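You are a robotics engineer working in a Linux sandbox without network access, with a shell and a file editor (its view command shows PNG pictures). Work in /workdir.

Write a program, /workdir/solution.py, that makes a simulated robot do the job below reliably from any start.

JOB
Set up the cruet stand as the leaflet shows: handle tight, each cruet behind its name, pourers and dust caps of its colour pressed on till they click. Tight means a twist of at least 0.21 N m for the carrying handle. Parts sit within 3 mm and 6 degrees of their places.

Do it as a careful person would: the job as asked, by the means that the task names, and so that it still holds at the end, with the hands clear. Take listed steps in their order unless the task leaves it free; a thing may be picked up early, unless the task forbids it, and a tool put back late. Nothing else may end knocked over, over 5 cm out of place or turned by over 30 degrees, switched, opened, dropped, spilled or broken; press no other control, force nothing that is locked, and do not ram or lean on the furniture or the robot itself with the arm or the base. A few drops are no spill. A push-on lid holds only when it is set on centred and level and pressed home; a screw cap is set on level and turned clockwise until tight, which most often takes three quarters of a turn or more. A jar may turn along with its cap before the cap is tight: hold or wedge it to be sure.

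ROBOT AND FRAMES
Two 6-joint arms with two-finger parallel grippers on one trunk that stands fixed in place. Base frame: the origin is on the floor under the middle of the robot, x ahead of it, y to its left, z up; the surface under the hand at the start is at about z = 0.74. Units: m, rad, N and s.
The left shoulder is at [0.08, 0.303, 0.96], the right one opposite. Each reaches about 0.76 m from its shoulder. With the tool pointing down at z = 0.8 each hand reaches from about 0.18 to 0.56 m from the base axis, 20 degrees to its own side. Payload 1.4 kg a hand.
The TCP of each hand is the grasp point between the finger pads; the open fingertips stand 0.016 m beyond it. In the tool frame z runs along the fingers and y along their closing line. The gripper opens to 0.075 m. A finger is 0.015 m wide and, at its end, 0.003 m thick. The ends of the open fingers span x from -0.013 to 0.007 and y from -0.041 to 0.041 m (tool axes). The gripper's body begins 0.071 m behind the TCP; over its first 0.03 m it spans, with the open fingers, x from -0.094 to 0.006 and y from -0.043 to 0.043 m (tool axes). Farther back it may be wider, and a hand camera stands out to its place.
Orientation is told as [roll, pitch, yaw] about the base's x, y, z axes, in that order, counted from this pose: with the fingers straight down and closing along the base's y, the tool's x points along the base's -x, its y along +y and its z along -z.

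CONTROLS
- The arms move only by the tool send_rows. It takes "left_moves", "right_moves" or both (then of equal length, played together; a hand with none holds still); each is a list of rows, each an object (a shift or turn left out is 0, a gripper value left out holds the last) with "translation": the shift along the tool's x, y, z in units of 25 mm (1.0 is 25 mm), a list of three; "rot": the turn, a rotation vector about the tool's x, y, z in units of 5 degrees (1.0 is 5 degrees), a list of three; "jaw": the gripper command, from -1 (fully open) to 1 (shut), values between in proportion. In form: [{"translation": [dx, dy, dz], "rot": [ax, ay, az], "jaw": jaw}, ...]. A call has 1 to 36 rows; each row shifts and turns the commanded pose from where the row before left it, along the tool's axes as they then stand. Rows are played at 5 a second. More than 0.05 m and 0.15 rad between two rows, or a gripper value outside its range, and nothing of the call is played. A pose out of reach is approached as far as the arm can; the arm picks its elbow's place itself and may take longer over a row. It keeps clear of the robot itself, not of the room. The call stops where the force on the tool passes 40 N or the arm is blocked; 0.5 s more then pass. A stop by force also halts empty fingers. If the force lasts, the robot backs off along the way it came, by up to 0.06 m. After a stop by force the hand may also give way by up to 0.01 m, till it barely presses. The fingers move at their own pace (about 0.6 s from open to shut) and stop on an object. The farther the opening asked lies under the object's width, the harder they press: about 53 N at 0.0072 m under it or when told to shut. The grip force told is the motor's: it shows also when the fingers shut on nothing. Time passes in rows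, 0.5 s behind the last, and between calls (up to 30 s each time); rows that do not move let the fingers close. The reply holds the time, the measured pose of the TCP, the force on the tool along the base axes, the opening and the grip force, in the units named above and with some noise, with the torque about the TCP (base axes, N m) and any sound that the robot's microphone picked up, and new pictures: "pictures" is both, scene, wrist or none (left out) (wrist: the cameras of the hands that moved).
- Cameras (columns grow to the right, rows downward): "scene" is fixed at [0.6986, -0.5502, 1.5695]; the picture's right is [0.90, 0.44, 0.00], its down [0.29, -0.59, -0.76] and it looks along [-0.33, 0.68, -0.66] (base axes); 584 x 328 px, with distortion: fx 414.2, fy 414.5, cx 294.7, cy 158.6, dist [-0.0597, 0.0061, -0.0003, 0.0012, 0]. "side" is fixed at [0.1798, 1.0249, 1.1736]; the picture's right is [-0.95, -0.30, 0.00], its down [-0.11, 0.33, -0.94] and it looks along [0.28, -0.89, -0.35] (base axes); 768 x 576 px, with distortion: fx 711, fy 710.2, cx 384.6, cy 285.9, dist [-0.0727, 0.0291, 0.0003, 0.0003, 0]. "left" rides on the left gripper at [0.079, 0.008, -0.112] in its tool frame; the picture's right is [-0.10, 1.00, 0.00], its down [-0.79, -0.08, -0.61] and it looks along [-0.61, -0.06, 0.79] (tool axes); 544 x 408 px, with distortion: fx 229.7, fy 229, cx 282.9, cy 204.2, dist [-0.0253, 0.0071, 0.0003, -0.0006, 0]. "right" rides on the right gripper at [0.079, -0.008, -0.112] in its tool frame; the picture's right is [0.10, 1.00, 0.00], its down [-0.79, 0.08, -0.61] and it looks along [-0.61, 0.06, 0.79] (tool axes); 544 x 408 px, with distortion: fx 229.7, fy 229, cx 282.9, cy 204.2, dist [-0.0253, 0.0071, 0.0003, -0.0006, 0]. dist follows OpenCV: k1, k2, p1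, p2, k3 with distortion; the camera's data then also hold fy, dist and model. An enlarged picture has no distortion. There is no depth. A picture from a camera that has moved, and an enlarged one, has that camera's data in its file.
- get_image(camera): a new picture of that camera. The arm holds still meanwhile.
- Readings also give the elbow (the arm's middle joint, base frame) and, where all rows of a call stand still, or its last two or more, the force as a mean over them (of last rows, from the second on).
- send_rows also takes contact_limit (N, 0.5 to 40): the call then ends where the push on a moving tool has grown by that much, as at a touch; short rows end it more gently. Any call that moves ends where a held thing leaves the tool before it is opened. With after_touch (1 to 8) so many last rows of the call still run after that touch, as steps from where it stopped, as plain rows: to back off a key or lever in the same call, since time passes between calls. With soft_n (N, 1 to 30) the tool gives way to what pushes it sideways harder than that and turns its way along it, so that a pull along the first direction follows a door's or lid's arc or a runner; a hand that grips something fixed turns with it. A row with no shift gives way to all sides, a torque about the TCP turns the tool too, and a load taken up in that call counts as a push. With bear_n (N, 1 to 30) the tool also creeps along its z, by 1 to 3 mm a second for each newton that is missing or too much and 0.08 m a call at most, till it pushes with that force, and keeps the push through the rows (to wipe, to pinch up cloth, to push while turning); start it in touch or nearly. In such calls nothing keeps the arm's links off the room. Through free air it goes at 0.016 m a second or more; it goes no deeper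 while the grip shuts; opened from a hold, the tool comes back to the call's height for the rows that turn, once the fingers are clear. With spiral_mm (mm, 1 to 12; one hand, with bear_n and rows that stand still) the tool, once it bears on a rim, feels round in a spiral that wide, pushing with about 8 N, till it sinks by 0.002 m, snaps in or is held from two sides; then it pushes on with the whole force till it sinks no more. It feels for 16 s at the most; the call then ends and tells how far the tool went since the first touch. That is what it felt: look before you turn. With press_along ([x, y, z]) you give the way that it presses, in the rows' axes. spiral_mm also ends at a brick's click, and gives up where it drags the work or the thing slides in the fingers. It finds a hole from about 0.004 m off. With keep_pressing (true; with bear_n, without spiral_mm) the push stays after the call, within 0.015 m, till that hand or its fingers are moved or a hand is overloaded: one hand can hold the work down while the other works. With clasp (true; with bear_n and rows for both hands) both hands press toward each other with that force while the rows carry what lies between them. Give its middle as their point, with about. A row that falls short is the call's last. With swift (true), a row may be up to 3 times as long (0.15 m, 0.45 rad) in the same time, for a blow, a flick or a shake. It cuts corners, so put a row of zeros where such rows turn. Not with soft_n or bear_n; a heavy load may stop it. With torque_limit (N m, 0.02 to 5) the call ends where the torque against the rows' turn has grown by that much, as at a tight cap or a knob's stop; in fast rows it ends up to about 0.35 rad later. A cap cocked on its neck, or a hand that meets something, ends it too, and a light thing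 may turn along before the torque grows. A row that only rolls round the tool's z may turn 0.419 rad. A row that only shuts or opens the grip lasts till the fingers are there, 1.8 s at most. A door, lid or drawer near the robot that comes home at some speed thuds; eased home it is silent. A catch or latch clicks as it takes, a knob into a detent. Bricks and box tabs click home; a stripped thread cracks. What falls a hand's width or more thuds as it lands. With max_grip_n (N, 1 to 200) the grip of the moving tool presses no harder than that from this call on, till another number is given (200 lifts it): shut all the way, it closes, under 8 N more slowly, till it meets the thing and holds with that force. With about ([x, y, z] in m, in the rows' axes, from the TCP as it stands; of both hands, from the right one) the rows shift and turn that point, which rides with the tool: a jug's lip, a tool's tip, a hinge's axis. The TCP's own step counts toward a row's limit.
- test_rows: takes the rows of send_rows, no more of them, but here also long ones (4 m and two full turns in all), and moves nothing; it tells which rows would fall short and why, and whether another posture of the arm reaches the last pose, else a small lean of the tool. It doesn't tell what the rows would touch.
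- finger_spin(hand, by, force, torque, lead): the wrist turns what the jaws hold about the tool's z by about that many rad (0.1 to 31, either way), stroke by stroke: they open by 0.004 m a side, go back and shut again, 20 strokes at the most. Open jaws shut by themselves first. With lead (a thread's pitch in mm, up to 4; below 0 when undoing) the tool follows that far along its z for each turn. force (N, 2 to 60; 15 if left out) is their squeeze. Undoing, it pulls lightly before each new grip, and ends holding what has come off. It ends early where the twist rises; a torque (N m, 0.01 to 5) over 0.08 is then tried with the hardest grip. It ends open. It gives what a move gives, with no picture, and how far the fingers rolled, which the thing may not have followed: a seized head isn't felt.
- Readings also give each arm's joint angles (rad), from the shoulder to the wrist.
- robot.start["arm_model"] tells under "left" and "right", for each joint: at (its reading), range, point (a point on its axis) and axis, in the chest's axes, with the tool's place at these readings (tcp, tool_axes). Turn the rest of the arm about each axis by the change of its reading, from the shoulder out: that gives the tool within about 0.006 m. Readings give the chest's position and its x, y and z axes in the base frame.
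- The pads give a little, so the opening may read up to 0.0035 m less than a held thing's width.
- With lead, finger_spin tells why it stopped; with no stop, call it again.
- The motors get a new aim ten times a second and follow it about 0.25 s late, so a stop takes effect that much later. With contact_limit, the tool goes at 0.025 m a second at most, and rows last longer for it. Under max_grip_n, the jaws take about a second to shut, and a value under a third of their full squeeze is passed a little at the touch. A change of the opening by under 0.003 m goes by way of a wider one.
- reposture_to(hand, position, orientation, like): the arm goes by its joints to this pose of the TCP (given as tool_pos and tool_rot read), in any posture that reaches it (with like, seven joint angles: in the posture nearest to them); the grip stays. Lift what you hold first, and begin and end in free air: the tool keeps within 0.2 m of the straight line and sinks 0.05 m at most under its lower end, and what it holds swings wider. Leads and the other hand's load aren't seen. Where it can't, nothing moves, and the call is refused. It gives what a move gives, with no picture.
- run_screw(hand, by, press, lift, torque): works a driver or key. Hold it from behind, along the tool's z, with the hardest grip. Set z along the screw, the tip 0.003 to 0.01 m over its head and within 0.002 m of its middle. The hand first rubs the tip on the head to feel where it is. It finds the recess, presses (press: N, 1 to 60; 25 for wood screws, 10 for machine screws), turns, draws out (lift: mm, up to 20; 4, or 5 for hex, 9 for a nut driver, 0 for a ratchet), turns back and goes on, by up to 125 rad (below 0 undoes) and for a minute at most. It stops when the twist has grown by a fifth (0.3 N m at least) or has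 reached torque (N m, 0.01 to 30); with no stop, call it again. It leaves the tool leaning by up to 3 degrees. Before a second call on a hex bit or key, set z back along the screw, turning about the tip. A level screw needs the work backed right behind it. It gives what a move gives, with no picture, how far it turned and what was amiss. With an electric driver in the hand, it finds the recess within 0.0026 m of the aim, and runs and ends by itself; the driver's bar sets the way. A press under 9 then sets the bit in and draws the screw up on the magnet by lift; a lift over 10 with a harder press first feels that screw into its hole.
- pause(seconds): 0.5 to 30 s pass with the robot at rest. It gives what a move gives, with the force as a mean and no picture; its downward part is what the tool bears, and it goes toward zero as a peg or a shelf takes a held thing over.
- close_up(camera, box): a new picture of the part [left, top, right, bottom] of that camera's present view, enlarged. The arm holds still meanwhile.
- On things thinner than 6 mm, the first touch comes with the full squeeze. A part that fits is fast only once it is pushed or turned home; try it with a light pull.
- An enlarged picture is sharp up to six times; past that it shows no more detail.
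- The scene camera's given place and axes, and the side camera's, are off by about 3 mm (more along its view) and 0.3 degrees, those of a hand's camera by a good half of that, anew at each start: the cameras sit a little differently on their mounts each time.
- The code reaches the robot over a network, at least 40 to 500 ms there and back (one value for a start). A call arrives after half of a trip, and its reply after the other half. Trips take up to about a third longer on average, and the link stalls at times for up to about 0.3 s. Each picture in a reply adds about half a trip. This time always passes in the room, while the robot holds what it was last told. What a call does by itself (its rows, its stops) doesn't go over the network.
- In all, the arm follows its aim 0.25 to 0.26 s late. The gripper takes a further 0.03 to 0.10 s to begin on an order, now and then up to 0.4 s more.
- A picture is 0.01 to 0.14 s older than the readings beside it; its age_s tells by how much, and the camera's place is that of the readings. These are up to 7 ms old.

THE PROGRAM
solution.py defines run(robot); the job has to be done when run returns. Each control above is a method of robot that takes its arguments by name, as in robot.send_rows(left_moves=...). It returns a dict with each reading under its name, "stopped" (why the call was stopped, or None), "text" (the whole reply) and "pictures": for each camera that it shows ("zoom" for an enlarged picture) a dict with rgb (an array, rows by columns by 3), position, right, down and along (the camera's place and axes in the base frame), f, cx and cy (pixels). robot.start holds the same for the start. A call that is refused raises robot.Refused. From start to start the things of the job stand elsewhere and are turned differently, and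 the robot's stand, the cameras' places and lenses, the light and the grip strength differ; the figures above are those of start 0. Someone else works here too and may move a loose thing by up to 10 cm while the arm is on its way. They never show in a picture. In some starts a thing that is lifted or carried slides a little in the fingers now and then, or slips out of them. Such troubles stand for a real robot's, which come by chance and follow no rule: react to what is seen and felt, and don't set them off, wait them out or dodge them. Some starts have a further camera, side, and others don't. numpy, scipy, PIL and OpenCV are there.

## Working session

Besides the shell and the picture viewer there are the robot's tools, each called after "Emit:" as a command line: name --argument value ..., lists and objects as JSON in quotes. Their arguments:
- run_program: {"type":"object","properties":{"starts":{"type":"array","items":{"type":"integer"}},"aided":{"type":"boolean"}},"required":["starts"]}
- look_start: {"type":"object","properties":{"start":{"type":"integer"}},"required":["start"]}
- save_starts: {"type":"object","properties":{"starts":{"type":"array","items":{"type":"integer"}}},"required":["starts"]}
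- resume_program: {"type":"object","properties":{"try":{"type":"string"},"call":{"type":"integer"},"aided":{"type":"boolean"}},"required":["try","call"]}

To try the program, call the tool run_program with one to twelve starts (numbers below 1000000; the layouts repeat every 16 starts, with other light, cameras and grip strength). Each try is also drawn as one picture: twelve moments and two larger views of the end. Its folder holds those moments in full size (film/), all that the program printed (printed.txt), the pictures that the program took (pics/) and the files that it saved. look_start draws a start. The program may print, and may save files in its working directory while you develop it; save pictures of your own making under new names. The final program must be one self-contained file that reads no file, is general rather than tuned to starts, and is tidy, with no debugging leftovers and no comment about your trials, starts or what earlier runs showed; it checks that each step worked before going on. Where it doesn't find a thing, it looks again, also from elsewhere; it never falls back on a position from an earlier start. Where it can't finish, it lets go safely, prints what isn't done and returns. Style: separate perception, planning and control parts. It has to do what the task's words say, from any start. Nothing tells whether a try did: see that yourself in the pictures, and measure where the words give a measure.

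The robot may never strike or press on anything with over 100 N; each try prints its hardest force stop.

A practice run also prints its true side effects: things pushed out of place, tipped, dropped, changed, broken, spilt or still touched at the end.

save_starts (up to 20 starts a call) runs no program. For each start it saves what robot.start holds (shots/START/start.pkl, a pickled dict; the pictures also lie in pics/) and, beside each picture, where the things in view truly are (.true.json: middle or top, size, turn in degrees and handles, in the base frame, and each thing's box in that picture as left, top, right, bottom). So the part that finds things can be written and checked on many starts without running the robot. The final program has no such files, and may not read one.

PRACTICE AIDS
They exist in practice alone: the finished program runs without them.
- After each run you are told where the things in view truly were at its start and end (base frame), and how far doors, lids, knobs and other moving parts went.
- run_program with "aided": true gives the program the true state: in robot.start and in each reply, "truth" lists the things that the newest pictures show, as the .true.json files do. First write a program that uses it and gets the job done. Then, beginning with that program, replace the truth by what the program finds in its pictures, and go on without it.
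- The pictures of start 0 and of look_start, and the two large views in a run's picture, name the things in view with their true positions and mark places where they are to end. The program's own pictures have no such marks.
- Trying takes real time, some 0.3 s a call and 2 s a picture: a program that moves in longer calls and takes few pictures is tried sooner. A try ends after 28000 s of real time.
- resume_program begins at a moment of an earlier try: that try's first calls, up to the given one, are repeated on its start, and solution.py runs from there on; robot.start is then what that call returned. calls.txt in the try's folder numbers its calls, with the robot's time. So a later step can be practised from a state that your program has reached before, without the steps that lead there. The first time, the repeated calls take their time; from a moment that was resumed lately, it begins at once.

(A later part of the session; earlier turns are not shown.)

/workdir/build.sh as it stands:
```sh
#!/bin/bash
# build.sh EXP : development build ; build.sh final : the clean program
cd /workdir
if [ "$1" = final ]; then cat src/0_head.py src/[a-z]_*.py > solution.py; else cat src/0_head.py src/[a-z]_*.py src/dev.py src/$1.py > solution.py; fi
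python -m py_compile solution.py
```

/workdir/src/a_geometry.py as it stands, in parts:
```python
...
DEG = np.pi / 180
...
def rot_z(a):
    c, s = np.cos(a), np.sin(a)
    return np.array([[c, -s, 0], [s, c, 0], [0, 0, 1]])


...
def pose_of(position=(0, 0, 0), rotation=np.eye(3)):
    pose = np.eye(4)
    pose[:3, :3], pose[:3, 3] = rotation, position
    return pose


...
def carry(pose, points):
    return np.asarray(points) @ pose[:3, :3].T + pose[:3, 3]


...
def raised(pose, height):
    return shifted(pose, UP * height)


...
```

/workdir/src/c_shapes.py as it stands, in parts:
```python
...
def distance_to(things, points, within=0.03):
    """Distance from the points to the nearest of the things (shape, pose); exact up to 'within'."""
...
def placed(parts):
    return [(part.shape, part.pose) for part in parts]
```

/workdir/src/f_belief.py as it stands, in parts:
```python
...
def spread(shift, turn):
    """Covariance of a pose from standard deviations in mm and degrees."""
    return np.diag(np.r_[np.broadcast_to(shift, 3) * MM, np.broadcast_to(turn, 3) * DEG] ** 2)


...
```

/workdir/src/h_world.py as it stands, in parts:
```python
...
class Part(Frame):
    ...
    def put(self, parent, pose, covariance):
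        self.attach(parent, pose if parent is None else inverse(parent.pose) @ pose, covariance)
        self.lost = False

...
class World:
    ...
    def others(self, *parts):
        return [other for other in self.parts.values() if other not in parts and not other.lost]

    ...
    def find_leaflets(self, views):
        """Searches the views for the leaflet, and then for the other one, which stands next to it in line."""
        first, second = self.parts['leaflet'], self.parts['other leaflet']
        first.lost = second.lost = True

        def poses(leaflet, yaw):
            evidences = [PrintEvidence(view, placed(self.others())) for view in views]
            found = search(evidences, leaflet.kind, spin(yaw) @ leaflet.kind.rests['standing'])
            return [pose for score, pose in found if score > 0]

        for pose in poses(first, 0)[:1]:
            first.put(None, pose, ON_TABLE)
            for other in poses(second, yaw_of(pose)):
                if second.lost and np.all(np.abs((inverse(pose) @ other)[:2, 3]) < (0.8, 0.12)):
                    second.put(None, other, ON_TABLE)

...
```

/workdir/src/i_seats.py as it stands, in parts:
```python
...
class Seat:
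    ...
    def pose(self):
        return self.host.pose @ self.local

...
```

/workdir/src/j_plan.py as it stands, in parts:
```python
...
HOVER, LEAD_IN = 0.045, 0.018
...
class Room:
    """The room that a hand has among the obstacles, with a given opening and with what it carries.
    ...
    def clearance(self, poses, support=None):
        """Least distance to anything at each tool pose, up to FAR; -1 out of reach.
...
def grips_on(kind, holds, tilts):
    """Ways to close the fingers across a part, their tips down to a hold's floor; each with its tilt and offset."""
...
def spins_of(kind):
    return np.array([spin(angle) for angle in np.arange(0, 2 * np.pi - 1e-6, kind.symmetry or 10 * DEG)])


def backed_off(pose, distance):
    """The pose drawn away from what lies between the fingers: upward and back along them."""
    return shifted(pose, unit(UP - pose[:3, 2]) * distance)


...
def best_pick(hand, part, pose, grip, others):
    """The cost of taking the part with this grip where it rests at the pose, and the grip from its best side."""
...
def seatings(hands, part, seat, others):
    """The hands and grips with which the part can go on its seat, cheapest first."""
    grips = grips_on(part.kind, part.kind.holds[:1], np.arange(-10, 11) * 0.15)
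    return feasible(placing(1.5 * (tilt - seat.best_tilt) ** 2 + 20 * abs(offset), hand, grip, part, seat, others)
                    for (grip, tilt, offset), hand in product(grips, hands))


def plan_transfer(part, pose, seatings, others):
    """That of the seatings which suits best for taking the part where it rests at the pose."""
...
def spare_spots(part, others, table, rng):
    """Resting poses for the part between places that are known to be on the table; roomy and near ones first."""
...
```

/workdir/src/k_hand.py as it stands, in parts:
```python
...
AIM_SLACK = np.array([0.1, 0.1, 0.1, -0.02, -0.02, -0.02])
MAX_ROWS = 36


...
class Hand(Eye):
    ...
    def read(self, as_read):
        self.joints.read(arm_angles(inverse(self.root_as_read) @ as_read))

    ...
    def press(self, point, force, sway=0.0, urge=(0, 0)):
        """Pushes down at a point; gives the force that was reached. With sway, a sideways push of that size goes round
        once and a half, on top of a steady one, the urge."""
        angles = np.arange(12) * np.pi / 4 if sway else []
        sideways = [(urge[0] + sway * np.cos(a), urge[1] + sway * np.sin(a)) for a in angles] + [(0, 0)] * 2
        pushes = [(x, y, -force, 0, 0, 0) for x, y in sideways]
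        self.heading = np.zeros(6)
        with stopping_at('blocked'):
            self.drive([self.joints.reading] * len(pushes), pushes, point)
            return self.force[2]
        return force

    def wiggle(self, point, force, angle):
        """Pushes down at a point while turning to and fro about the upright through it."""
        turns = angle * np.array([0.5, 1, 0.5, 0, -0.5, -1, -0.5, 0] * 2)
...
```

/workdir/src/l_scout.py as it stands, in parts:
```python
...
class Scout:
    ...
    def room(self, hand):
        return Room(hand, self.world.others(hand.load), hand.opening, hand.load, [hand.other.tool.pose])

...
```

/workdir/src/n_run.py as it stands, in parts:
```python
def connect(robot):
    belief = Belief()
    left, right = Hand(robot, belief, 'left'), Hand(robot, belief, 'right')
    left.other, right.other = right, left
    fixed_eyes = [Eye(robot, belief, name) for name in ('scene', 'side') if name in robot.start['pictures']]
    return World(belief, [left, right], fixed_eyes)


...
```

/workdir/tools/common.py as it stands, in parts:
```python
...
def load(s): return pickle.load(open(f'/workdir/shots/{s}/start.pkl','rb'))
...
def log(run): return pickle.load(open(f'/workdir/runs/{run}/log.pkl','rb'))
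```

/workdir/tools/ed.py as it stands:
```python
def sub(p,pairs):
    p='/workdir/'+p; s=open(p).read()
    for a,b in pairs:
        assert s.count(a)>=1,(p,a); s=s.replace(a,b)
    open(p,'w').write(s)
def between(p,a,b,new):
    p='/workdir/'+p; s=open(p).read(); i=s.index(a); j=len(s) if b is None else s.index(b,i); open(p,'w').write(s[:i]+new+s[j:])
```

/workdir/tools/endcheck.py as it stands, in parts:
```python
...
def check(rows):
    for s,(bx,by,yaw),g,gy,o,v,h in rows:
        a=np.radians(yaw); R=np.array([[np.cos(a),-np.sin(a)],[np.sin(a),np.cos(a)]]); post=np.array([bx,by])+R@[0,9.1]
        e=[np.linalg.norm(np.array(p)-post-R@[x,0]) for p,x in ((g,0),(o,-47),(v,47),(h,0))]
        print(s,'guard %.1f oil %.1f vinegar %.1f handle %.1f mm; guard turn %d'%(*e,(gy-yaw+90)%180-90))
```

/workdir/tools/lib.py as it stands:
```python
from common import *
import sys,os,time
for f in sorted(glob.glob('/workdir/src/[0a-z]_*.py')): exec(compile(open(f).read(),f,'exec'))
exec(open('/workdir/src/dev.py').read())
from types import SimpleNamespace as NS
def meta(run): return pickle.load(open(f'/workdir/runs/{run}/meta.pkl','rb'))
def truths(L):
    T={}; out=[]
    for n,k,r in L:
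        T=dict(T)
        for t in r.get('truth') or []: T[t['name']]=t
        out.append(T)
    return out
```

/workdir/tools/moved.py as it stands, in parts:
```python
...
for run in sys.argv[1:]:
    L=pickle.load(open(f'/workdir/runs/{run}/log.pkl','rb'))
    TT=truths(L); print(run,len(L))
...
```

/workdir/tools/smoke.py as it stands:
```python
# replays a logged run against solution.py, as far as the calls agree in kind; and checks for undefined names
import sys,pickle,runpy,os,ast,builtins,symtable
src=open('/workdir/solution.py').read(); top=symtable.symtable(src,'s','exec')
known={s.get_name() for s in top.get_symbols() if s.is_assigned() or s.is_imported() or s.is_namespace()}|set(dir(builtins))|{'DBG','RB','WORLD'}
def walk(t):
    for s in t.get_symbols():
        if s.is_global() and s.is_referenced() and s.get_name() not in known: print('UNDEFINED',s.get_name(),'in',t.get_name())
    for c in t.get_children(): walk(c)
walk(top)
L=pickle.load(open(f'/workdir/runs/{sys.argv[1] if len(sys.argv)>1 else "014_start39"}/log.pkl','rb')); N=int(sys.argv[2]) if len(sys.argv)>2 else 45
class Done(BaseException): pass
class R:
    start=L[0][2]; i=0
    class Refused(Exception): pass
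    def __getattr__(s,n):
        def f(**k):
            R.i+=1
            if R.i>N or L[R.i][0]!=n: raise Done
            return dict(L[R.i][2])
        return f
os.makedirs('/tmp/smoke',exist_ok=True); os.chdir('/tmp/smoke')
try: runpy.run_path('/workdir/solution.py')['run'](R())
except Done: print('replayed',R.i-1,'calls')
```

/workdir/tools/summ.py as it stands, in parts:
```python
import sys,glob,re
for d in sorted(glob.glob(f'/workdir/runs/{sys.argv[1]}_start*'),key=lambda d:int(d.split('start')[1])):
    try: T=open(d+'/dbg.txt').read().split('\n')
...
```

```bash
cd /workdir/tools; cat > stuck.py <<'EOF'
from lib import *
run,call,name=sys.argv[1],int(sys.argv[2]),sys.argv[3]
L=pickle.load(open(f'/workdir/runs/{run}/log.pkl','rb'))[:1]; M=meta(run)
W=connect(NS(start=L[0][2])); rng=np.random.default_rng(0)
m=M[max(k for k in M if k<=call)]
first=M[min(k for k in M if len(M[k]['poses'])>=11)]
for n,p in m['poses'].items(): W.parts[n].put(None,p,spread(1,1))
W.table=np.array([p[:3,3] for n,p in first['poses'].items() if n!='other leaflet'])
part=W.parts[name]; seat=W.seats[part]; oth=W.others(part); pose=part.pose; print(pose.round(3), W.parts['rack'].pose.round(3))
ways=seatings(W.hands,part,seat,oth); print('ways',len(ways),'direct',plan_transfer(part,pose,ways,oth).cost)
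G=list(grips_on(part.kind,part.kind.holds,np.arange(-8,9)*.3))
for play in (.017,.007):
    pk=[(h.name[0],round(t,1),g.width,o) for (g,t,o),h in product(G,W.hands) if np.isfinite(best_pick(h,part,pose,g._replace(play=play),oth)[0])]; print(play,pk)
sp=spare_spots(part,oth,W.table,rng); print('spots',len(sp),[(x[:2,3].round(2).tolist(),round(plan_transfer(part,x,ways,oth).cost,1)) for x in sp[:10]])
print(sorted((round(distance_to(placed([x]),carry(pose,part.shape.skin),.2).min()*1000),x.name) for x in oth)[:4])
best=[]
for (g,t,o),h in product(G,W.hands):
    poses=pose@spins_of(part.kind)@g.pose; room=Room(h,oth,g.width+.007)
    c=np.min([room.clearance(np.array([mv(p) for p in poses]),.74) for mv in (lambda p:p,lambda p:backed_off(p,.02),lambda p:backed_off(p,HOVER),lambda p:raised(p,.02))],axis=0)
    best.append((round(c.max()*1000,1),h.name,round(t,1),g.width,o))
print(sorted(best)[::-1][:8])
EOF
python stuck.py 033_start504 764 'green cap'
```

```text
[[ 1.   -0.    0.    0.4 ]
 [ 0.    1.    0.   -0.11]
 [-0.   -0.    1.    0.74]
 [ 0.    0.    0.    1.  ]] [[ 0.06 -1.    0.    0.44]
 [ 1.    0.06  0.   -0.06]
 [ 0.    0.    1.    0.74]
 [ 0.    0.    0.    1.  ]]
ways 94 direct 1.6963928163465263
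0.017 [('l', np.float64(0.6), 0.015, np.float64(-0.003)), ('r', np.float64(0.6), 0.015, np.float64(-0.003)), ('l', np.float64(0.9), 0.015, np.float64(-0.003)), ('r', np.float64(0.9), 0.015, np.float64(-0.003))]
0.007 [('l', np.float64(-0.3), 0.015, np.float64(0.003)), ('l', np.float64(0.0), 0.015, np.float64(0.003)), ('l', np.float64(0.6), 0.015, np.float64(-0.003)), ('r', np.float64(0.6), 0.015, np.float64(-0.003)), ('l', np.float64(0.9), 0.015, np.float64(-0.003)), ('r', np.float64(0.9), 0.015, np.float64(-0.003))]
spots 133 [([0.32, -0.11], np.float64(0.2)), ([0.33, -0.1], np.float64(0.2)), ([0.43, 0.11], np.float64(0.2)), ([0.42, 0.11], np.float64(0.2)), ([0.41, 0.11], np.float64(0.2)), ([0.44, 0.14], inf), ([0.41, 0.14], np.float64(1.4)), ([0.43, 0.15], np.float64(0.2)), ([0.44, 0.14], np.float64(3.7)), ([0.42, 0.17], np.float64(3.3))]
[(4, 'rack'), (78, 'base'), (82, 'leaflet'), (103, 'guard')]
[(np.float64(4.9), 'right', np.float64(0.9), 0.015, np.float64(-0.003)), (np.float64(4.9), 'left', np.float64(0.9), 0.015, np.float64(-0.003)), (np.float64(4.3), 'right', np.float64(0.6), 0.015, np.float64(-0.003)), (np.float64(4.3), 'left', np.float64(0.6), 0.015, np.float64(-0.003)), (np.float64(2.8), 'left', np.float64(0.0), 0.015, np.float64(0.003)), (np.float64(2.4), 'left', np.float64(-0.3), 0.015, np.float64(0.003)), (np.float64(1.9), 'right', np.float64(0.9), 0.015, np.float64(0.0)), (np.float64(1.9), 'left', np.float64(0.9), 0.015, np.float64(0.0))]
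```

```bash
cd /workdir/tools; python - <<'EOF'
import re
s=open('stuck.py').read()
s=s.replace("part=W.parts[name];","part=W.parts[name]; mid,yaw=np.array(eval(sys.argv[4])),float(sys.argv[5]); part.put(None,pose_of([*mid,0],rot_z(yaw*DEG))@part.kind.rests['lying'],spread(1,1));")
s=s.replace("round(t,1),g.width,o","round(float(t),1),g.width,float(o)").replace("round(c.max()*1000,1)","round(float(c.max())*1000,1)").replace("round(plan_transfer(part,x,ways,oth).cost,1)","round(float(plan_transfer(part,x,ways,oth).cost),1)")
open('stuck.py','w').write(s)
EOF
python stuck.py 033_start504 764 'green cap' '[.3975,-.108]' 159
```

```text
[[-0.   -0.36 -0.93  0.41]
 [ 0.   -0.93  0.36 -0.11]
 [-1.    0.    0.    0.75]
 [ 0.    0.    0.    1.  ]] [[ 0.06 -1.    0.    0.44]
 [ 1.    0.06  0.   -0.06]
 [ 0.    0.    1.    0.74]
 [ 0.    0.    0.    1.  ]]
ways 94 direct inf
0.017 []
0.007 []
spots 133 [([0.32, -0.11], 0.2), ([0.33, -0.1], 0.2), ([0.43, 0.11], 0.2), ([0.42, 0.11], 0.2), ([0.41, 0.11], 0.2), ([0.44, 0.14], inf), ([0.41, 0.14], 1.4), ([0.43, 0.15], 0.2), ([0.44, 0.14], 3.7), ([0.42, 0.17], 3.3)]
[(-3, 'rack'), (73, 'base'), (76, 'leaflet'), (103, 'red cruet')]
[(-0.5, 'right', 1.2, 0.015, -0.003), (-0.6, 'right', -0.9, 0.015, 0.003), (-0.6, 'left', -0.9, 0.015, 0.003), (-1.5, 'right', -0.9, 0.015, 0.0), (-1.5, 'left', -0.9, 0.015, 0.0), (-2.3, 'right', 1.2, 0.015, 0.0), (-3.0, 'right', -1.2, 0.015, 0.003), (-3.9, 'left', -1.2, 0.015, 0.003)]
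```

```bash
cd /workdir/tools; cat > /tmp/x.py <<'EOF'
from ed import *
sub('src/k_hand.py',[("""            return self.force[2]
        return force
""","""            return self.force[2]
        if force > LIGHT_PUSH:
            self.press(point, LIGHT_PUSH, 1.5)
        return force
"""),("""        once and a half, on top of a steady one, the urge.\"\"\"
""","""        once and a half, on top of a steady one, the urge. A blocked arm backs off, so a light push then follows.\"\"\"
"""),("""MAX_ROWS = 36
""","""MAX_ROWS, LIGHT_PUSH = 36, 5
""")])
EOF
PYTHONPATH=. python /tmp/x.py; cd ..; grep -n "LIGHT_PUSH" src/*.py; ./build.sh final; awk 'length>120' solution.py; python tools/smoke.py; wc -l solution.py
```

```text
src/k_hand.py:13:MAX_ROWS, LIGHT_PUSH = 36, 5
src/k_hand.py:215:        if force > LIGHT_PUSH:
src/k_hand.py:216:            self.press(point, LIGHT_PUSH, 1.5)
replayed 46 calls
2556 solution.py
```

Emit:
run_program --starts '[230,231,232,233,234,235,236,237,238,239,240,241]'

```text
start 230: the program ran to its end; ended at 721 s after 486 calls; force stops 0; side effects: none; picture: runs/034_start230/film.png
truly, at the start (base frame, m): marble base middle [0.407, 0.118, 0.787], turned -84.0 degrees; walnut guard middle [0.275, 0.263, 0.746], turned -86.0 degrees; oil cruet middle [0.464, 0.301, 0.804], turned -49.0 degrees; vinegar cruet middle [0.402, 0.389, 0.804], turned -53.0 degrees; carrying handle middle [0.431, -0.182, 0.806], turned -108.0 degrees; green pourer middle [0.45, -0.125, 0.783], turned -108.0 degrees; green dust cap middle [0.264, -0.051, 0.751], turned -60.0 degrees; red pourer middle [0.467, -0.07, 0.783], turned -108.0 degrees; red dust cap middle [0.233, 0.001, 0.751], turned -67.0 degrees; peg block middle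 [0.449, -0.127, 0.754], turned -108.0 degrees; leaflet middle [0.619, 0.13, 0.873], turned -90.0 degrees
truly, at the end (base frame, m): marble base middle [0.405, 0.118, 0.787], turned -85.0 degrees; walnut guard middle [0.414, 0.118, 0.816], turned -85.0 degrees; oil cruet middle [0.41, 0.166, 0.82], turned -138.0 degrees; vinegar cruet middle [0.418, 0.071, 0.82], turned 33.0 degrees; carrying handle middle [0.414, 0.119, 0.882], turned -6.0 degrees; green pourer middle [0.41, 0.166, 0.899], turned -167.0 degrees; green dust cap middle [0.41, 0.166, 0.927], turned 15.0 degrees; red pourer middle [0.418, 0.071, 0.899], turned 3.0 degrees; red dust cap middle [0.418, 0.071, 0.927], turned -41.0 degrees; peg block middle [0.448, -0.125, 0.754], turned -108.0 degrees; green name slat middle [0.28, -0.448, 0.749], turned -90.0 degrees; long dark slat middle [0.335, -0.448, 0.749], turned -90.0 degrees; long dark slat middle [0.225, -0.448, 0.749], turned -90.0 degrees; long dark slat middle [0.39, -0.448, 0.749], turned -90.0 degrees; long pale slat middle [0.445, -0.448, 0.749], turned -90.0 degrees; leaflet middle [0.619, 0.13, 0.873], turned -90.0 degrees
red cruet: stopped in row 8 (left hand): the held thing left the tool; the commanded pose is now the measured one
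The cruet stand is set up.

start 231: the program ran to its end; ended at 796 s after 464 calls; force stops 0; side effects: none; picture: runs/034_start231/film.png
truly, at the start (base frame, m): marble base middle [0.442, 0.072, 0.787], turned -18.0 degrees; walnut guard middle [0.283, 0.021, 0.746], turned 99.0 degrees; oil cruet middle [0.474, 0.234, 0.804], turned -123.0 degrees; vinegar cruet middle [0.55, 0.295, 0.804], turned 109.0 degrees; carrying handle middle [0.465, -0.195, 0.806], turned -105.0 degrees; green pourer middle [0.481, -0.137, 0.783], turned -105.0 degrees; green dust cap middle [0.355, -0.086, 0.751], turned -81.0 degrees; red pourer middle [0.496, -0.081, 0.783], turned -105.0 degrees; red dust cap middle [0.308, -0.164, 0.751], turned -129.0 degrees; long dark slat middle [0.275, -0.498, 0.749], turned -90.0 degrees; green name slat middle [0.33, -0.498, 0.749], turned -90.0 degrees; long dark slat middle [0.385, -0.498, 0.749], turned -90.0 degrees; long dark slat middle [0.44, -0.498, 0.749], turned -90.0 degrees; long pale slat middle [0.495, -0.498, 0.749], turned -90.0 degrees; peg block middle [0.48, -0.139, 0.754], turned -105.0 degrees; floor board middle [0.275, -0.723, 0.747], turned -90.0 degrees
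truly, at the end (base frame, m): marble base middle [0.442, 0.072, 0.787], turned -18.0 degrees; walnut guard middle [0.445, 0.081, 0.816], turned 162.0 degrees; oil cruet middle [0.399, 0.095, 0.82], turned -140.0 degrees; vinegar cruet middle [0.49, 0.067, 0.82], turned 91.0 degrees; carrying handle middle [0.445, 0.081, 0.882], turned -41.0 degrees; green pourer middle [0.399, 0.095, 0.899], turned -101.0 degrees; green dust cap middle [0.399, 0.095, 0.927], turned -165.0 degrees; red pourer middle [0.49, 0.067, 0.899], turned -13.0 degrees; red dust cap middle [0.49, 0.067, 0.927], turned -57.0 degrees; peg block middle [0.48, -0.139, 0.754], turned -106.0 degrees; long dark slat middle [0.275, -0.498, 0.749], turned -90.0 degrees; green name slat middle [0.33, -0.498, 0.749], turned -90.0 degrees; long dark slat middle [0.385, -0.498, 0.749], turned -90.0 degrees; long dark slat middle [0.44, -0.498, 0.749], turned -90.0 degrees; long pale slat middle [0.495, -0.498, 0.749], turned -90.0 degrees
The cruet stand is set up.

start 232: the program ran to its end; ended at 779 s after 433 calls; force stops 0; side effects: none; picture: runs/034_start232/film.png
truly, at the start (base frame, m): marble base middle [0.299, 0.046, 0.787], turned -82.0 degrees; walnut guard middle [0.286, 0.307, 0.746], turned -69.0 degrees; oil cruet middle [0.439, 0.262, 0.804], turned -167.0 degrees; vinegar cruet middle [0.512, 0.377, 0.804], turned -122.0 degrees; carrying handle middle [0.44, -0.114, 0.806], turned -91.0 degrees; green pourer middle [0.441, -0.054, 0.783], turned -91.0 degrees; green dust cap middle [0.33, -0.089, 0.751], turned -168.0 degrees; red pourer middle [0.442, 0.004, 0.783], turned -91.0 degrees; red dust cap middle [0.291, -0.149, 0.751], turned 104.0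 degrees; peg block middle [0.441, -0.056, 0.754], turned -91.0 degrees; leaflet middle [0.6, 0.07, 0.873], turned -93.0 degrees; green name slat middle [0.28, -0.498, 0.749], turned -90.0 degrees; long dark slat middle [0.335, -0.498, 0.749], turned -90.0 degrees
truly, at the end (base frame, m): marble base middle [0.299, 0.046, 0.787], turned -82.0 degrees; walnut guard middle [0.308, 0.047, 0.816], turned -82.0 degrees; oil cruet middle [0.301, 0.093, 0.82], turned 114.0 degrees; vinegar cruet middle [0.314, 0.0, 0.82], turned 122.0 degrees; carrying handle middle [0.307, 0.047, 0.882], turned 6.0 degrees; green pourer middle [0.301, 0.093, 0.899], turned -173.0 degrees; green dust cap middle [0.301, 0.093, 0.927], turned -80.0 degrees; red pourer middle [0.314, 0.0, 0.899], turned -176.0 degrees; red dust cap middle [0.314, 0.0, 0.927], turned -180.0 degrees; peg block middle [0.44, -0.055, 0.754], turned -91.0 degrees; green name slat middle [0.28, -0.498, 0.749], turned -90.0 degrees; long dark slat middle [0.335, -0.498, 0.749], turned -90.0 degrees; long dark slat middle [0.225, -0.498, 0.749], turned -90.0 degrees; leaflet middle [0.6, 0.07, 0.873], turned -93.0 degrees; long dark slat middle [0.39, -0.498, 0.749], turned -90.0 degrees; long pale slat middle [0.445, -0.498, 0.749], turned -90.0 degrees
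The cruet stand is set up.

start 233: the program ran to its end; ended at 841 s after 532 calls; force stops 0; side effects: none; picture: runs/034_start233/film.png
truly, at the start (base frame, m): marble base middle [0.441, 0.074, 0.787], turned 120.0 degrees; walnut guard middle [0.299, 0.177, 0.746], turned 80.0 degrees; oil cruet middle [0.413, 0.256, 0.804], turned -18.0 degrees; vinegar cruet middle [0.402, 0.401, 0.804], turned -148.0 degrees; carrying handle middle [0.455, -0.212, 0.806], turned -85.0 degrees; green pourer middle [0.45, -0.152, 0.783], turned -85.0 degrees; green dust cap middle [0.337, -0.068, 0.751], turned -100.0 degrees; red pourer middle [0.445, -0.095, 0.783], turned -85.0 degrees; red dust cap middle [0.233, -0.058, 0.751], turned -29.0 degrees; long dark slat middle [0.275, -0.498, 0.749], turned -90.0 degrees; green name slat middle [0.33, -0.498, 0.749], turned -90.0 degrees; long dark slat middle [0.385, -0.498, 0.749], turned -90.0 degrees; long dark slat middle [0.44, -0.498, 0.749], turned -90.0 degrees; long pale slat middle [0.495, -0.498, 0.749], turned -90.0 degrees; floor board middle [0.275, -0.723, 0.747], turned -90.0 degrees; floor board middle [0.337, -0.723, 0.747], turned -90.0 degrees
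truly, at the end (base frame, m): marble base middle [0.441, 0.074, 0.787], turned 120.0 degrees; walnut guard middle [0.433, 0.069, 0.816], turned 119.0 degrees; oil cruet middle [0.457, 0.028, 0.82], turned 16.0 degrees; vinegar cruet middle [0.411, 0.11, 0.82], turned 143.0 degrees; carrying handle middle [0.433, 0.069, 0.882], turned -15.0 degrees; green pourer middle [0.457, 0.028, 0.899], turned 14.0 degrees; green dust cap middle [0.457, 0.028, 0.927], turned -132.0 degrees; red pourer middle [0.411, 0.11, 0.899], turned -143.0 degrees; red dust cap middle [0.411, 0.11, 0.927], turned 102.0 degrees; peg block middle [0.45, -0.154, 0.754], turned -85.0 degrees; long dark slat middle [0.275, -0.498, 0.749], turned -90.0 degrees; green name slat middle [0.33, -0.498, 0.749], turned -90.0 degrees; long dark slat middle [0.385, -0.498, 0.749], turned -90.0 degrees; long dark slat middle [0.44, -0.498, 0.749], turned -90.0 degrees; leaflet middle [0.66, 0.149, 0.873], turned -95.0 degrees; long pale slat middle [0.495, -0.498, 0.749], turned -90.0 degrees
The cruet stand is set up.

start 234: the program ran to its end; ended at 770 s after 556 calls; force stops 0; side effects: none; picture: runs/034_start234/film.png
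truly, at the start (base frame, m): marble base middle [0.462, 0.058, 0.787], turned 131.0 degrees; walnut guard middle [0.297, 0.221, 0.746], turned -89.0 degrees; oil cruet middle [0.424, 0.249, 0.804], turned -30.0 degrees; vinegar cruet middle [0.548, 0.351, 0.804], turned 78.0 degrees; carrying handle middle [0.441, -0.233, 0.806], turned -89.0 degrees; green pourer middle [0.439, -0.173, 0.783], turned -89.0 degrees; green dust cap middle [0.298, -0.045, 0.751], turned -43.0 degrees; red pourer middle [0.438, -0.115, 0.783], turned -89.0 degrees; red dust cap middle [0.497, -0.136, 0.751], turned -1.0 degrees; long dark slat middle [0.275, -0.498, 0.749], turned -90.0 degrees; green name slat middle [0.33, -0.498, 0.749], turned -90.0 degrees; long dark slat middle [0.385, -0.498, 0.749], turned -90.0 degrees; long dark slat middle [0.44, -0.498, 0.749], turned -90.0 degrees; long pale slat middle [0.495, -0.498, 0.749], turned -90.0 degrees; floor board middle [0.275, -0.723, 0.747], turned -90.0 degrees; floor board middle [0.337, -0.723, 0.747], turned -90.0 degrees
truly, at the end (base frame, m): marble base middle [0.462, 0.058, 0.787], turned 131.0 degrees; walnut guard middle [0.455, 0.052, 0.816], turned -49.0 degrees; oil cruet middle [0.486, 0.017, 0.82], turned 20.0 degrees; vinegar cruet middle [0.424, 0.088, 0.82], turned 29.0 degrees; carrying handle middle [0.455, 0.052, 0.882], turned -28.0 degrees; green pourer middle [0.486, 0.017, 0.899], turned 13.0 degrees; green dust cap middle [0.486, 0.017, 0.927], turned 20.0 degrees; red pourer middle [0.424, 0.088, 0.899], turned -57.0 degrees; red dust cap middle [0.424, 0.088, 0.927], turned -64.0 degrees; peg block middle [0.439, -0.175, 0.754], turned -88.0 degrees; long dark slat middle [0.275, -0.498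, 0.749], turned -90.0 degrees; green name slat middle [0.33, -0.498, 0.749], turned -90.0 degrees; long dark slat middle [0.385, -0.498, 0.749], turned -90.0 degrees; long dark slat middle [0.44, -0.498, 0.749], turned -90.0 degrees; long pale slat middle [0.495, -0.498, 0.749], turned -90.0 degrees
red cap: the red cap is not where it was
The cruet stand is set up.

start 235: the program ran to its end; ended at 962 s after 564 calls; force stops 0; side effects: none; picture: runs/034_start235/film.png
truly, at the start (base frame, m): marble base middle [0.468, 0.048, 0.787], turned 91.0 degrees; walnut guard middle [0.285, 0.141, 0.746], turned -67.0 degrees; oil cruet middle [0.377, 0.278, 0.804], turned -112.0 degrees; vinegar cruet middle [0.305, 0.415, 0.804], turned -133.0 degrees; carrying handle middle [0.454, -0.244, 0.806], turned -86.0 degrees; green pourer middle [0.449, -0.185, 0.783], turned -86.0 degrees; green dust cap middle [0.305, -0.069, 0.751], turned -125.0 degrees; red pourer middle [0.445, -0.127, 0.783], turned -86.0 degrees; red dust cap middle [0.369, -0.024, 0.751], turned -139.0 degrees; peg block middle [0.449, -0.187, 0.754], turned -86.0 degrees; leaflet middle [0.662, -0.018, 0.873], turned -93.0 degrees; green name slat middle [0.33, -0.498, 0.749], turned -90.0 degrees; long dark slat middle [0.275, -0.498, 0.749], turned -90.0 degrees; long dark slat middle [0.385, -0.498, 0.749], turned -90.0 degrees
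truly, at the end (base frame, m): marble base middle [0.468, 0.048, 0.787], turned 90.0 degrees; walnut guard middle [0.459, 0.048, 0.816], turned -90.0 degrees; oil cruet middle [0.459, 0.001, 0.82], turned -96.0 degrees; vinegar cruet middle [0.458, 0.096, 0.82], turned 66.0 degrees; carrying handle middle [0.459, 0.048, 0.882], turned -12.0 degrees; green pourer middle [0.459, 0.001, 0.899], turned -11.0 degrees; green dust cap middle [0.459, 0.001, 0.927], turned -119.0 degrees; red pourer middle [0.458, 0.096, 0.899], turned -107.0 degrees; red dust cap middle [0.458, 0.096, 0.927], turned -108.0 degrees; peg block middle [0.448, -0.185, 0.754], turned -86.0 degrees; long dark slat middle [0.275, -0.498, 0.749], turned -90.0 degrees; green name slat middle [0.33, -0.498, 0.749], turned -90.0 degrees; long dark slat middle [0.385, -0.498, 0.749], turned -90.0 degrees; long dark slat middle [0.44, -0.498, 0.749], turned -90.0 degrees; long pale slat middle [0.495, -0.498, 0.749], turned -90.0 degrees
The cruet stand is set up.

start 236: the program ran to its end; ended at 715 s after 440 calls; force stops 0; side effects: none; picture: runs/034_start236/film.png
truly, at the start (base frame, m): marble base middle [0.518, 0.106, 0.787], turned -78.0 degrees; walnut guard middle [0.337, 0.173, 0.746], turned -89.0 degrees; oil cruet middle [0.546, 0.3, 0.804], turned 148.0 degrees; vinegar cruet middle [0.43, 0.393, 0.804], turned 119.0 degrees; carrying handle middle [0.506, -0.188, 0.806], turned -109.0 degrees; green pourer middle [0.526, -0.131, 0.783], turned -109.0 degrees; green dust cap middle [0.426, -0.028, 0.751], turned -143.0 degrees; red pourer middle [0.545, -0.076, 0.783], turned -109.0 degrees; red dust cap middle [0.363, 0.0, 0.751], turned -90.0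 degrees; long dark slat middle [0.325, -0.448, 0.749], turned -90.0 degrees; green name slat middle [0.38, -0.448, 0.749], turned -90.0 degrees; long dark slat middle [0.435, -0.448, 0.749], turned -90.0 degrees; long dark slat middle [0.49, -0.448, 0.749], turned -90.0 degrees; floor board middle [0.325, -0.673, 0.747], turned -90.0 degrees; floor board middle [0.387, -0.673, 0.747], turned -90.0 degrees; long pale slat middle [0.545, -0.448, 0.749], turned -90.0 degrees
truly, at the end (base frame, m): marble base middle [0.518, 0.106, 0.787], turned -77.0 degrees; walnut guard middle [0.527, 0.108, 0.816], turned -78.0 degrees; oil cruet middle [0.517, 0.155, 0.82], turned 70.0 degrees; vinegar cruet middle [0.537, 0.062, 0.82], turned 94.0 degrees; carrying handle middle [0.527, 0.108, 0.882], turned -30.0 degrees; green pourer middle [0.517, 0.155, 0.899], turned -99.0 degrees; green dust cap middle [0.517, 0.155, 0.927], turned -151.0 degrees; red pourer middle [0.537, 0.062, 0.899], turned -49.0 degrees; red dust cap middle [0.537, 0.062, 0.927], turned -89.0 degrees; long dark slat middle [0.325, -0.448, 0.749], turned -90.0 degrees; green name slat middle [0.38, -0.448, 0.749], turned -90.0 degrees; peg block middle [0.525, -0.131, 0.754], turned -109.0 degrees; long dark slat middle [0.435, -0.448, 0.749], turned -90.0 degrees; long dark slat middle [0.49, -0.448, 0.749], turned -90.0 degrees; long pale slat middle [0.545, -0.448, 0.749], turned -90.0 degrees; leaflet middle [0.698, 0.145, 0.873], turned -91.0 degrees
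The cruet stand is set up.

start 237: the program ran to its end; ended at 706 s after 473 calls; force stops 0; side effects: none; picture: runs/034_start237/film.png
truly, at the start (base frame, m): marble base middle [0.458, 0.136, 0.787], turned -88.0 degrees; walnut guard middle [0.359, 0.101, 0.746], turned -92.0 degrees; oil cruet middle [0.437, 0.324, 0.804], turned 25.0 degrees; vinegar cruet middle [0.371, 0.408, 0.804], turned -179.0 degrees; carrying handle middle [0.519, -0.167, 0.806], turned -78.0 degrees; green pourer middle [0.507, -0.108, 0.783], turned -78.0 degrees; green dust cap middle [0.395, -0.039, 0.751], turned -15.0 degrees; red pourer middle [0.494, -0.052, 0.783], turned -78.0 degrees; red dust cap middle [0.313, -0.108, 0.751], turned -115.0 degrees; peg block middle [0.507, -0.11, 0.754], turned -78.0 degrees; green name slat middle [0.33, -0.448, 0.749], turned -90.0 degrees; long dark slat middle [0.275, -0.448, 0.749], turned -90.0 degrees; long dark slat middle [0.385, -0.448, 0.749], turned -90.0 degrees; leaflet middle [0.672, 0.131, 0.873], turned -92.0 degrees; long dark slat middle [0.44, -0.448, 0.749], turned -90.0 degrees
truly, at the end (base frame, m): marble base middle [0.459, 0.136, 0.787], turned -88.0 degrees; walnut guard middle [0.468, 0.137, 0.816], turned -88.0 degrees; oil cruet middle [0.466, 0.184, 0.82], turned -62.0 degrees; vinegar cruet middle [0.469, 0.089, 0.82], turned 155.0 degrees; carrying handle middle [0.468, 0.137, 0.882], turned 3.0 degrees; green pourer middle [0.466, 0.184, 0.899], turned -93.0 degrees; green dust cap middle [0.466, 0.184, 0.927], turned -70.0 degrees; red pourer middle [0.469, 0.089, 0.899], turned -25.0 degrees; red dust cap middle [0.469, 0.089, 0.927], turned -152.0 degrees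; long dark slat middle [0.275, -0.448, 0.749], turned -90.0 degrees; green name slat middle [0.33, -0.448, 0.749], turned -90.0 degrees; long dark slat middle [0.385, -0.448, 0.749], turned -90.0 degrees; peg block middle [0.506, -0.11, 0.754], turned -78.0 degrees; long dark slat middle [0.44, -0.448, 0.749], turned -90.0 degrees; long pale slat middle [0.495, -0.448, 0.749], turned -90.0 degrees; leaflet middle [0.672, 0.131, 0.873], turned -92.0 degrees
The cruet stand is set up.

start 238: the program ran to its end; ended at 748 s after 514 calls; force stops 0; side effects: none; picture: runs/034_start238/film.png
truly, at the start (base frame, m): marble base middle [0.54, 0.034, 0.787], turned 92.0 degrees; walnut guard middle [0.322, -0.115, 0.746], turned -135.0 degrees; oil cruet middle [0.706, 0.101, 0.804], turned -152.0 degrees; vinegar cruet middle [0.748, 0.227, 0.804], turned -21.0 degrees; carrying handle middle [0.392, -0.248, 0.806], turned -132.0 degrees; green pourer middle [0.432, -0.204, 0.783], turned -132.0 degrees; green dust cap middle [0.359, 0.006, 0.751], turned -119.0 degrees; red pourer middle [0.471, -0.16, 0.783], turned -132.0 degrees; red dust cap middle [0.408, -0.131, 0.751], turned -121.0 degrees; long pale slat middle [0.21, -0.49, 0.749], turned -135.0 degrees; long dark slat middle [0.249, -0.529, 0.749], turned -135.0 degrees; leaflet middle [0.331, -0.643, 0.873], turned -135.0 degrees; long dark slat middle [0.171, -0.451, 0.749], turned -135.0 degrees; long dark slat middle [0.132, -0.412, 0.749], turned -135.0 degrees; green name slat middle [0.093, -0.373, 0.749], turned -135.0 degrees; long dark slat middle [0.054, -0.334, 0.749], turned -135.0 degrees
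truly, at the end (base frame, m): marble base middle [0.54, 0.034, 0.787], turned 92.0 degrees; walnut guard middle [0.531, 0.033, 0.816], turned -88.0 degrees; oil cruet middle [0.532, -0.014, 0.82], turned -103.0 degrees; vinegar cruet middle [0.528, 0.08, 0.82], turned -105.0 degrees; carrying handle middle [0.531, 0.034, 0.882], turned -48.0 degrees; green pourer middle [0.532, -0.014, 0.899], turned -69.0 degrees; green dust cap middle [0.532, -0.014, 0.927], turned -76.0 degrees; red pourer middle [0.528, 0.08, 0.899], turned -138.0 degrees; red dust cap middle [0.528, 0.08, 0.927], turned 174.0 degrees; peg block middle [0.429, -0.203, 0.754], turned -131.0 degrees; long dark slat middle [0.132, -0.412, 0.749], turned -135.0 degrees; green name slat middle [0.093, -0.373, 0.749], turned -135.0 degrees; long dark slat middle [0.171, -0.451, 0.749], turned -135.0 degrees; long dark slat middle [0.054, -0.334, 0.749], turned -135.0 degrees; long pale slat middle [0.21, -0.49, 0.749], turned -135.0 degrees; long dark slat middle [0.249, -0.529, 0.749], turned -135.0 degrees
The cruet stand is set up.

start 239: the program ran to its end; ended at 845 s after 531 calls; force stops 0; side effects: none; picture: runs/034_start239/film.png
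truly, at the start (base frame, m): marble base middle [0.512, 0.073, 0.787], turned 159.0 degrees; walnut guard middle [0.349, 0.009, 0.746], turned -91.0 degrees; oil cruet middle [0.512, 0.241, 0.804], turned -61.0 degrees; vinegar cruet middle [0.504, 0.312, 0.804], turned -94.0 degrees; carrying handle middle [0.539, -0.241, 0.806], turned -110.0 degrees; green pourer middle [0.559, -0.184, 0.783], turned -110.0 degrees; green dust cap middle [0.56, -0.029, 0.751], turned -128.0 degrees; red pourer middle [0.578, -0.129, 0.783], turned -110.0 degrees; red dust cap middle [0.472, -0.192, 0.751], turned -118.0 degrees; long dark slat middle [0.375, -0.498, 0.749], turned -90.0 degrees; green name slat middle [0.43, -0.498, 0.749], turned -90.0 degrees; long dark slat middle [0.485, -0.498, 0.749], turned -90.0 degrees; floor board middle [0.375, -0.723, 0.747], turned -90.0 degrees; long dark slat middle [0.54, -0.498, 0.749], turned -90.0 degrees; floor board middle [0.437, -0.723, 0.747], turned -90.0 degrees; long pale slat middle [0.595, -0.498, 0.749], turned -90.0 degrees
truly, at the end (base frame, m): marble base middle [0.512, 0.072, 0.787], turned 159.0 degrees; walnut guard middle [0.509, 0.064, 0.816], turned -21.0 degrees; oil cruet middle [0.552, 0.046, 0.82], turned -4.0 degrees; vinegar cruet middle [0.465, 0.081, 0.82], turned -114.0 degrees; carrying handle middle [0.509, 0.064, 0.882], turned -43.0 degrees; green pourer middle [0.552, 0.046, 0.899], turned -26.0 degrees; green dust cap middle [0.552, 0.046, 0.927], turned -104.0 degrees; red pourer middle [0.465, 0.081, 0.899], turned -98.0 degrees; red dust cap middle [0.465, 0.081, 0.927], turned -57.0 degrees; peg block middle [0.557, -0.187, 0.754], turned -110.0 degrees; long dark slat middle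 [0.375, -0.498, 0.749], turned -90.0 degrees; green name slat middle [0.43, -0.498, 0.749], turned -90.0 degrees; long dark slat middle [0.485, -0.498, 0.749], turned -90.0 degrees
The cruet stand is set up.

start 240: the program ran to its end; ended at 699 s after 450 calls; force stops 0; side effects: none; picture: runs/034_start240/film.png
truly, at the start (base frame, m): marble base middle [0.461, 0.498, 0.787], turned 145.0 degrees; walnut guard middle [0.45, 0.211, 0.746], turned -122.0 degrees; oil cruet middle [0.56, 0.168, 0.804], turned -105.0 degrees; vinegar cruet middle [0.463, 0.348, 0.804], turned -157.0 degrees; carrying handle middle [0.502, -0.039, 0.806], turned -124.0 degrees; green pourer middle [0.535, 0.011, 0.783], turned -124.0 degrees; green dust cap middle [0.381, -0.004, 0.751], turned -64.0 degrees; red pourer middle [0.568, 0.06, 0.783], turned -124.0 degrees; red dust cap middle [0.301, -0.086, 0.751], turned -112.0 degrees; long dark slat middle [0.325, -0.448, 0.749], turned -90.0 degrees; green name slat middle [0.38, -0.448, 0.749], turned -90.0 degrees; long dark slat middle [0.435, -0.448, 0.749], turned -90.0 degrees; long dark slat middle [0.49, -0.448, 0.749], turned -90.0 degrees; long pale slat middle [0.545, -0.448, 0.749], turned -90.0 degrees; floor board middle [0.325, -0.673, 0.747], turned -90.0 degrees; long dark slat middle [0.6, -0.448, 0.749], turned -90.0 degrees
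truly, at the end (base frame, m): marble base middle [0.461, 0.497, 0.787], turned 146.0 degrees; walnut guard middle [0.456, 0.49, 0.816], turned 145.0 degrees; oil cruet middle [0.494, 0.463, 0.82], turned -17.0 degrees; vinegar cruet middle [0.416, 0.517, 0.82], turned 168.0 degrees; carrying handle middle [0.455, 0.49, 0.882], turned -15.0 degrees; green pourer middle [0.494, 0.463, 0.899], turned -36.0 degrees; green dust cap middle [0.494, 0.463, 0.927], turned -17.0 degrees; red pourer middle [0.416, 0.517, 0.899], turned -149.0 degrees; red dust cap middle [0.416, 0.517, 0.927], turned 106.0 degrees; long dark slat middle [0.325, -0.448, 0.749], turned -90.0 degrees; green name slat middle [0.38, -0.448, 0.749], turned -90.0 degrees; long dark slat middle [0.435, -0.448, 0.749], turned -90.0 degrees; long dark slat middle [0.49, -0.448, 0.749], turned -90.0 degrees; long pale slat middle [0.545, -0.448, 0.749], turned -90.0 degrees; peg block middle [0.532, 0.011, 0.754], turned -124.0 degrees
The cruet stand is set up.

start 241: the program ran to its end; ended at 819 s after 584 calls; force stops 0; side effects: none; picture: runs/034_start241/film.png
truly, at the start (base frame, m): marble base middle [0.399, 0.166, 0.787], turned 47.0 degrees; walnut guard middle [0.376, -0.017, 0.746], turned -168.0 degrees; oil cruet middle [0.557, 0.09, 0.804], turned -79.0 degrees; vinegar cruet middle [0.569, 0.206, 0.804], turned -50.0 degrees; carrying handle middle [0.507, -0.267, 0.806], turned -115.0 degrees; green pourer middle [0.533, -0.212, 0.783], turned -115.0 degrees; green dust cap middle [0.42, -0.142, 0.751], turned -15.0 degrees; red pourer middle [0.557, -0.16, 0.783], turned -115.0 degrees; red dust cap middle [0.386, -0.222, 0.751], turned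 -103.0 degrees; long dark slat middle [0.325, -0.548, 0.749], turned -90.0 degrees; green name slat middle [0.38, -0.548, 0.749], turned -90.0 degrees; long dark slat middle [0.435, -0.548, 0.749], turned -90.0 degrees; long dark slat middle [0.49, -0.548, 0.749], turned -90.0 degrees; long pale slat middle [0.545, -0.548, 0.749], turned -90.0 degrees; floor board middle [0.325, -0.773, 0.747], turned -90.0 degrees; floor board middle [0.387, -0.773, 0.747], turned -90.0 degrees
truly, at the end (base frame, m): marble base middle [0.399, 0.166, 0.787], turned 47.0 degrees; walnut guard middle [0.392, 0.173, 0.816], turned -133.0 degrees; oil cruet middle [0.36, 0.138, 0.82], turned -30.0 degrees; vinegar cruet middle [0.424, 0.208, 0.82], turned -174.0 degrees; carrying handle middle [0.392, 0.172, 0.882], turned -47.0 degrees; green pourer middle [0.36, 0.138, 0.899], turned -59.0 degrees; green dust cap middle [0.36, 0.138, 0.927], turned 30.0 degrees; red pourer middle [0.424, 0.208, 0.899], turned -140.0 degrees; red dust cap middle [0.424, 0.208, 0.927], turned -110.0 degrees; peg block middle [0.531, -0.214, 0.754], turned -114.0 degrees; long dark slat middle [0.325, -0.548, 0.749], turned -90.0 degrees; green name slat middle [0.38, -0.548, 0.749], turned -90.0 degrees; long dark slat middle [0.435, -0.548, 0.749], turned -90.0 degrees
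guard: stopped in row 8 (left hand): the held thing left the tool; the commanded pose is now the measured one
green cruet: the green cruet does not show in the hand
The cruet stand is set up.
```

```bash
cd /workdir; mkdir -p old/src_5; cp src/* old/src_5/ 2>/dev/null; cp solution.py old/final_5.py; cd tools; cat endcheck.py; cat > /tmp/e.py <<'EOF'
from endcheck import check
check([(230,(405,118,-85),(414,118),-85,(410,166),(418,71),(414,119)),
(231,(442,72,-18),(445,81),162,(399,95),(490,67),(445,81)),
(232,(299,46,-82),(308,47),-82,(301,93),(314,0),(307,47)),
(233,(441,74,120),(433,69),119,(457,28),(411,110),(433,69)),
(234,(462,58,131),(455,52),-49,(486,17),(424,88),(455,52)),
(235,(468,48,90),(459,48),-90,(459,1),(458,96),(459,48)),
(236,(518,106,-77),(527,108),-78,(517,155),(537,62),(527,108)),
(237,(459,136,-88),(468,137),-88,(466,184),(469,89),(468,137)),
(238,(540,34,92),(531,33),-88,(532,-14),(528,80),(531,34)),
(239,(512,72,159),(509,64),-21,(552,46),(465,81),(509,64)),
(240,(461,497,146),(456,490),145,(494,463),(416,517),(455,490)),
(241,(399,166,47),(392,173),-133,(360,138),(424,208),(392,172))])
EOF
PYTHONPATH=.:$PYTHONPATH python /tmp/e.py
cat > mont.py <<'EOF'
import sys,glob,cv2,numpy as np
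ims=[]
for d in sorted(glob.glob(f'/workdir/runs/{sys.argv[1]}_start*')):
    P=sorted(p for p in glob.glob(d+'/pics/*.png')); im=cv2.imread(P[-2]); s=min(330/im.shape[0],330/im.shape[1]); im=cv2.resize(im,None,fx=s,fy=s,interpolation=cv2.INTER_AREA)
    t=np.zeros((330,330,3),np.uint8); t[:im.shape[0],:im.shape[1]]=im[:330,:330]; cv2.putText(t,d.split('start')[1],(5,20),0,.7,(0,255,255),2); ims.append(t)
ims+=[np.zeros_like(ims[0])]*(-len(ims)%4)
cv2.imwrite(f'/workdir/v/end_{sys.argv[1]}.png',np.vstack([np.hstack(ims[i:i+4]) for i in range(0,len(ims),4)]))
EOF
python mont.py 034; ls ../runs/034_start230/pics | tail -4
```

```text
import numpy as np,sys
def check(rows):
    for s,(bx,by,yaw),g,gy,o,v,h in rows:
        a=np.radians(yaw); R=np.array([[np.cos(a),-np.sin(a)],[np.sin(a),np.cos(a)]]); post=np.array([bx,by])+R@[0,9.1]
        e=[np.linalg.norm(np.array(p)-post-R@[x,0]) for p,x in ((g,0),(o,-47),(v,47),(h,0))]
        print(s,'guard %.1f oil %.1f vinegar %.1f handle %.1f mm; guard turn %d'%(*e,(gy-yaw+90)%180-90))
230 guard 0.8 oil 0.4 vinegar 1.0 handle 0.2 mm; guard turn 0
231 guard 0.4 oil 1.1 vinegar 1.0 handle 0.4 mm; guard turn 0
232 guard 0.3 oil 0.9 vinegar 0.9 handle 1.0 mm; guard turn 0
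233 guard 0.5 oil 0.8 vinegar 1.4 handle 0.5 mm; guard turn -1
234 guard 0.1 oil 0.4 vinegar 0.6 handle 0.1 mm; guard turn 0
235 guard 0.1 oil 0.1 vinegar 1.3 handle 0.1 mm; guard turn 0
236 guard 0.1 oil 1.4 vinegar 0.5 handle 0.1 mm; guard turn -1
237 guard 0.7 oil 0.8 vinegar 0.8 handle 0.7 mm; guard turn 0
238 guard 0.7 oil 0.9 vinegar 1.4 handle 0.3 mm; guard turn 0
239 guard 0.6 oil 0.9 vinegar 0.7 handle 0.6 mm; guard turn 0
240 guard 0.6 oil 0.9 vinegar 1.6 handle 1.1 mm; guard turn -1
241 guard 0.9 oil 0.3 vinegar 1.5 handle 0.4 mm; guard turn 0
530_zoom.json
530_zoom.png
531_zoom.json
531_zoom.png
```

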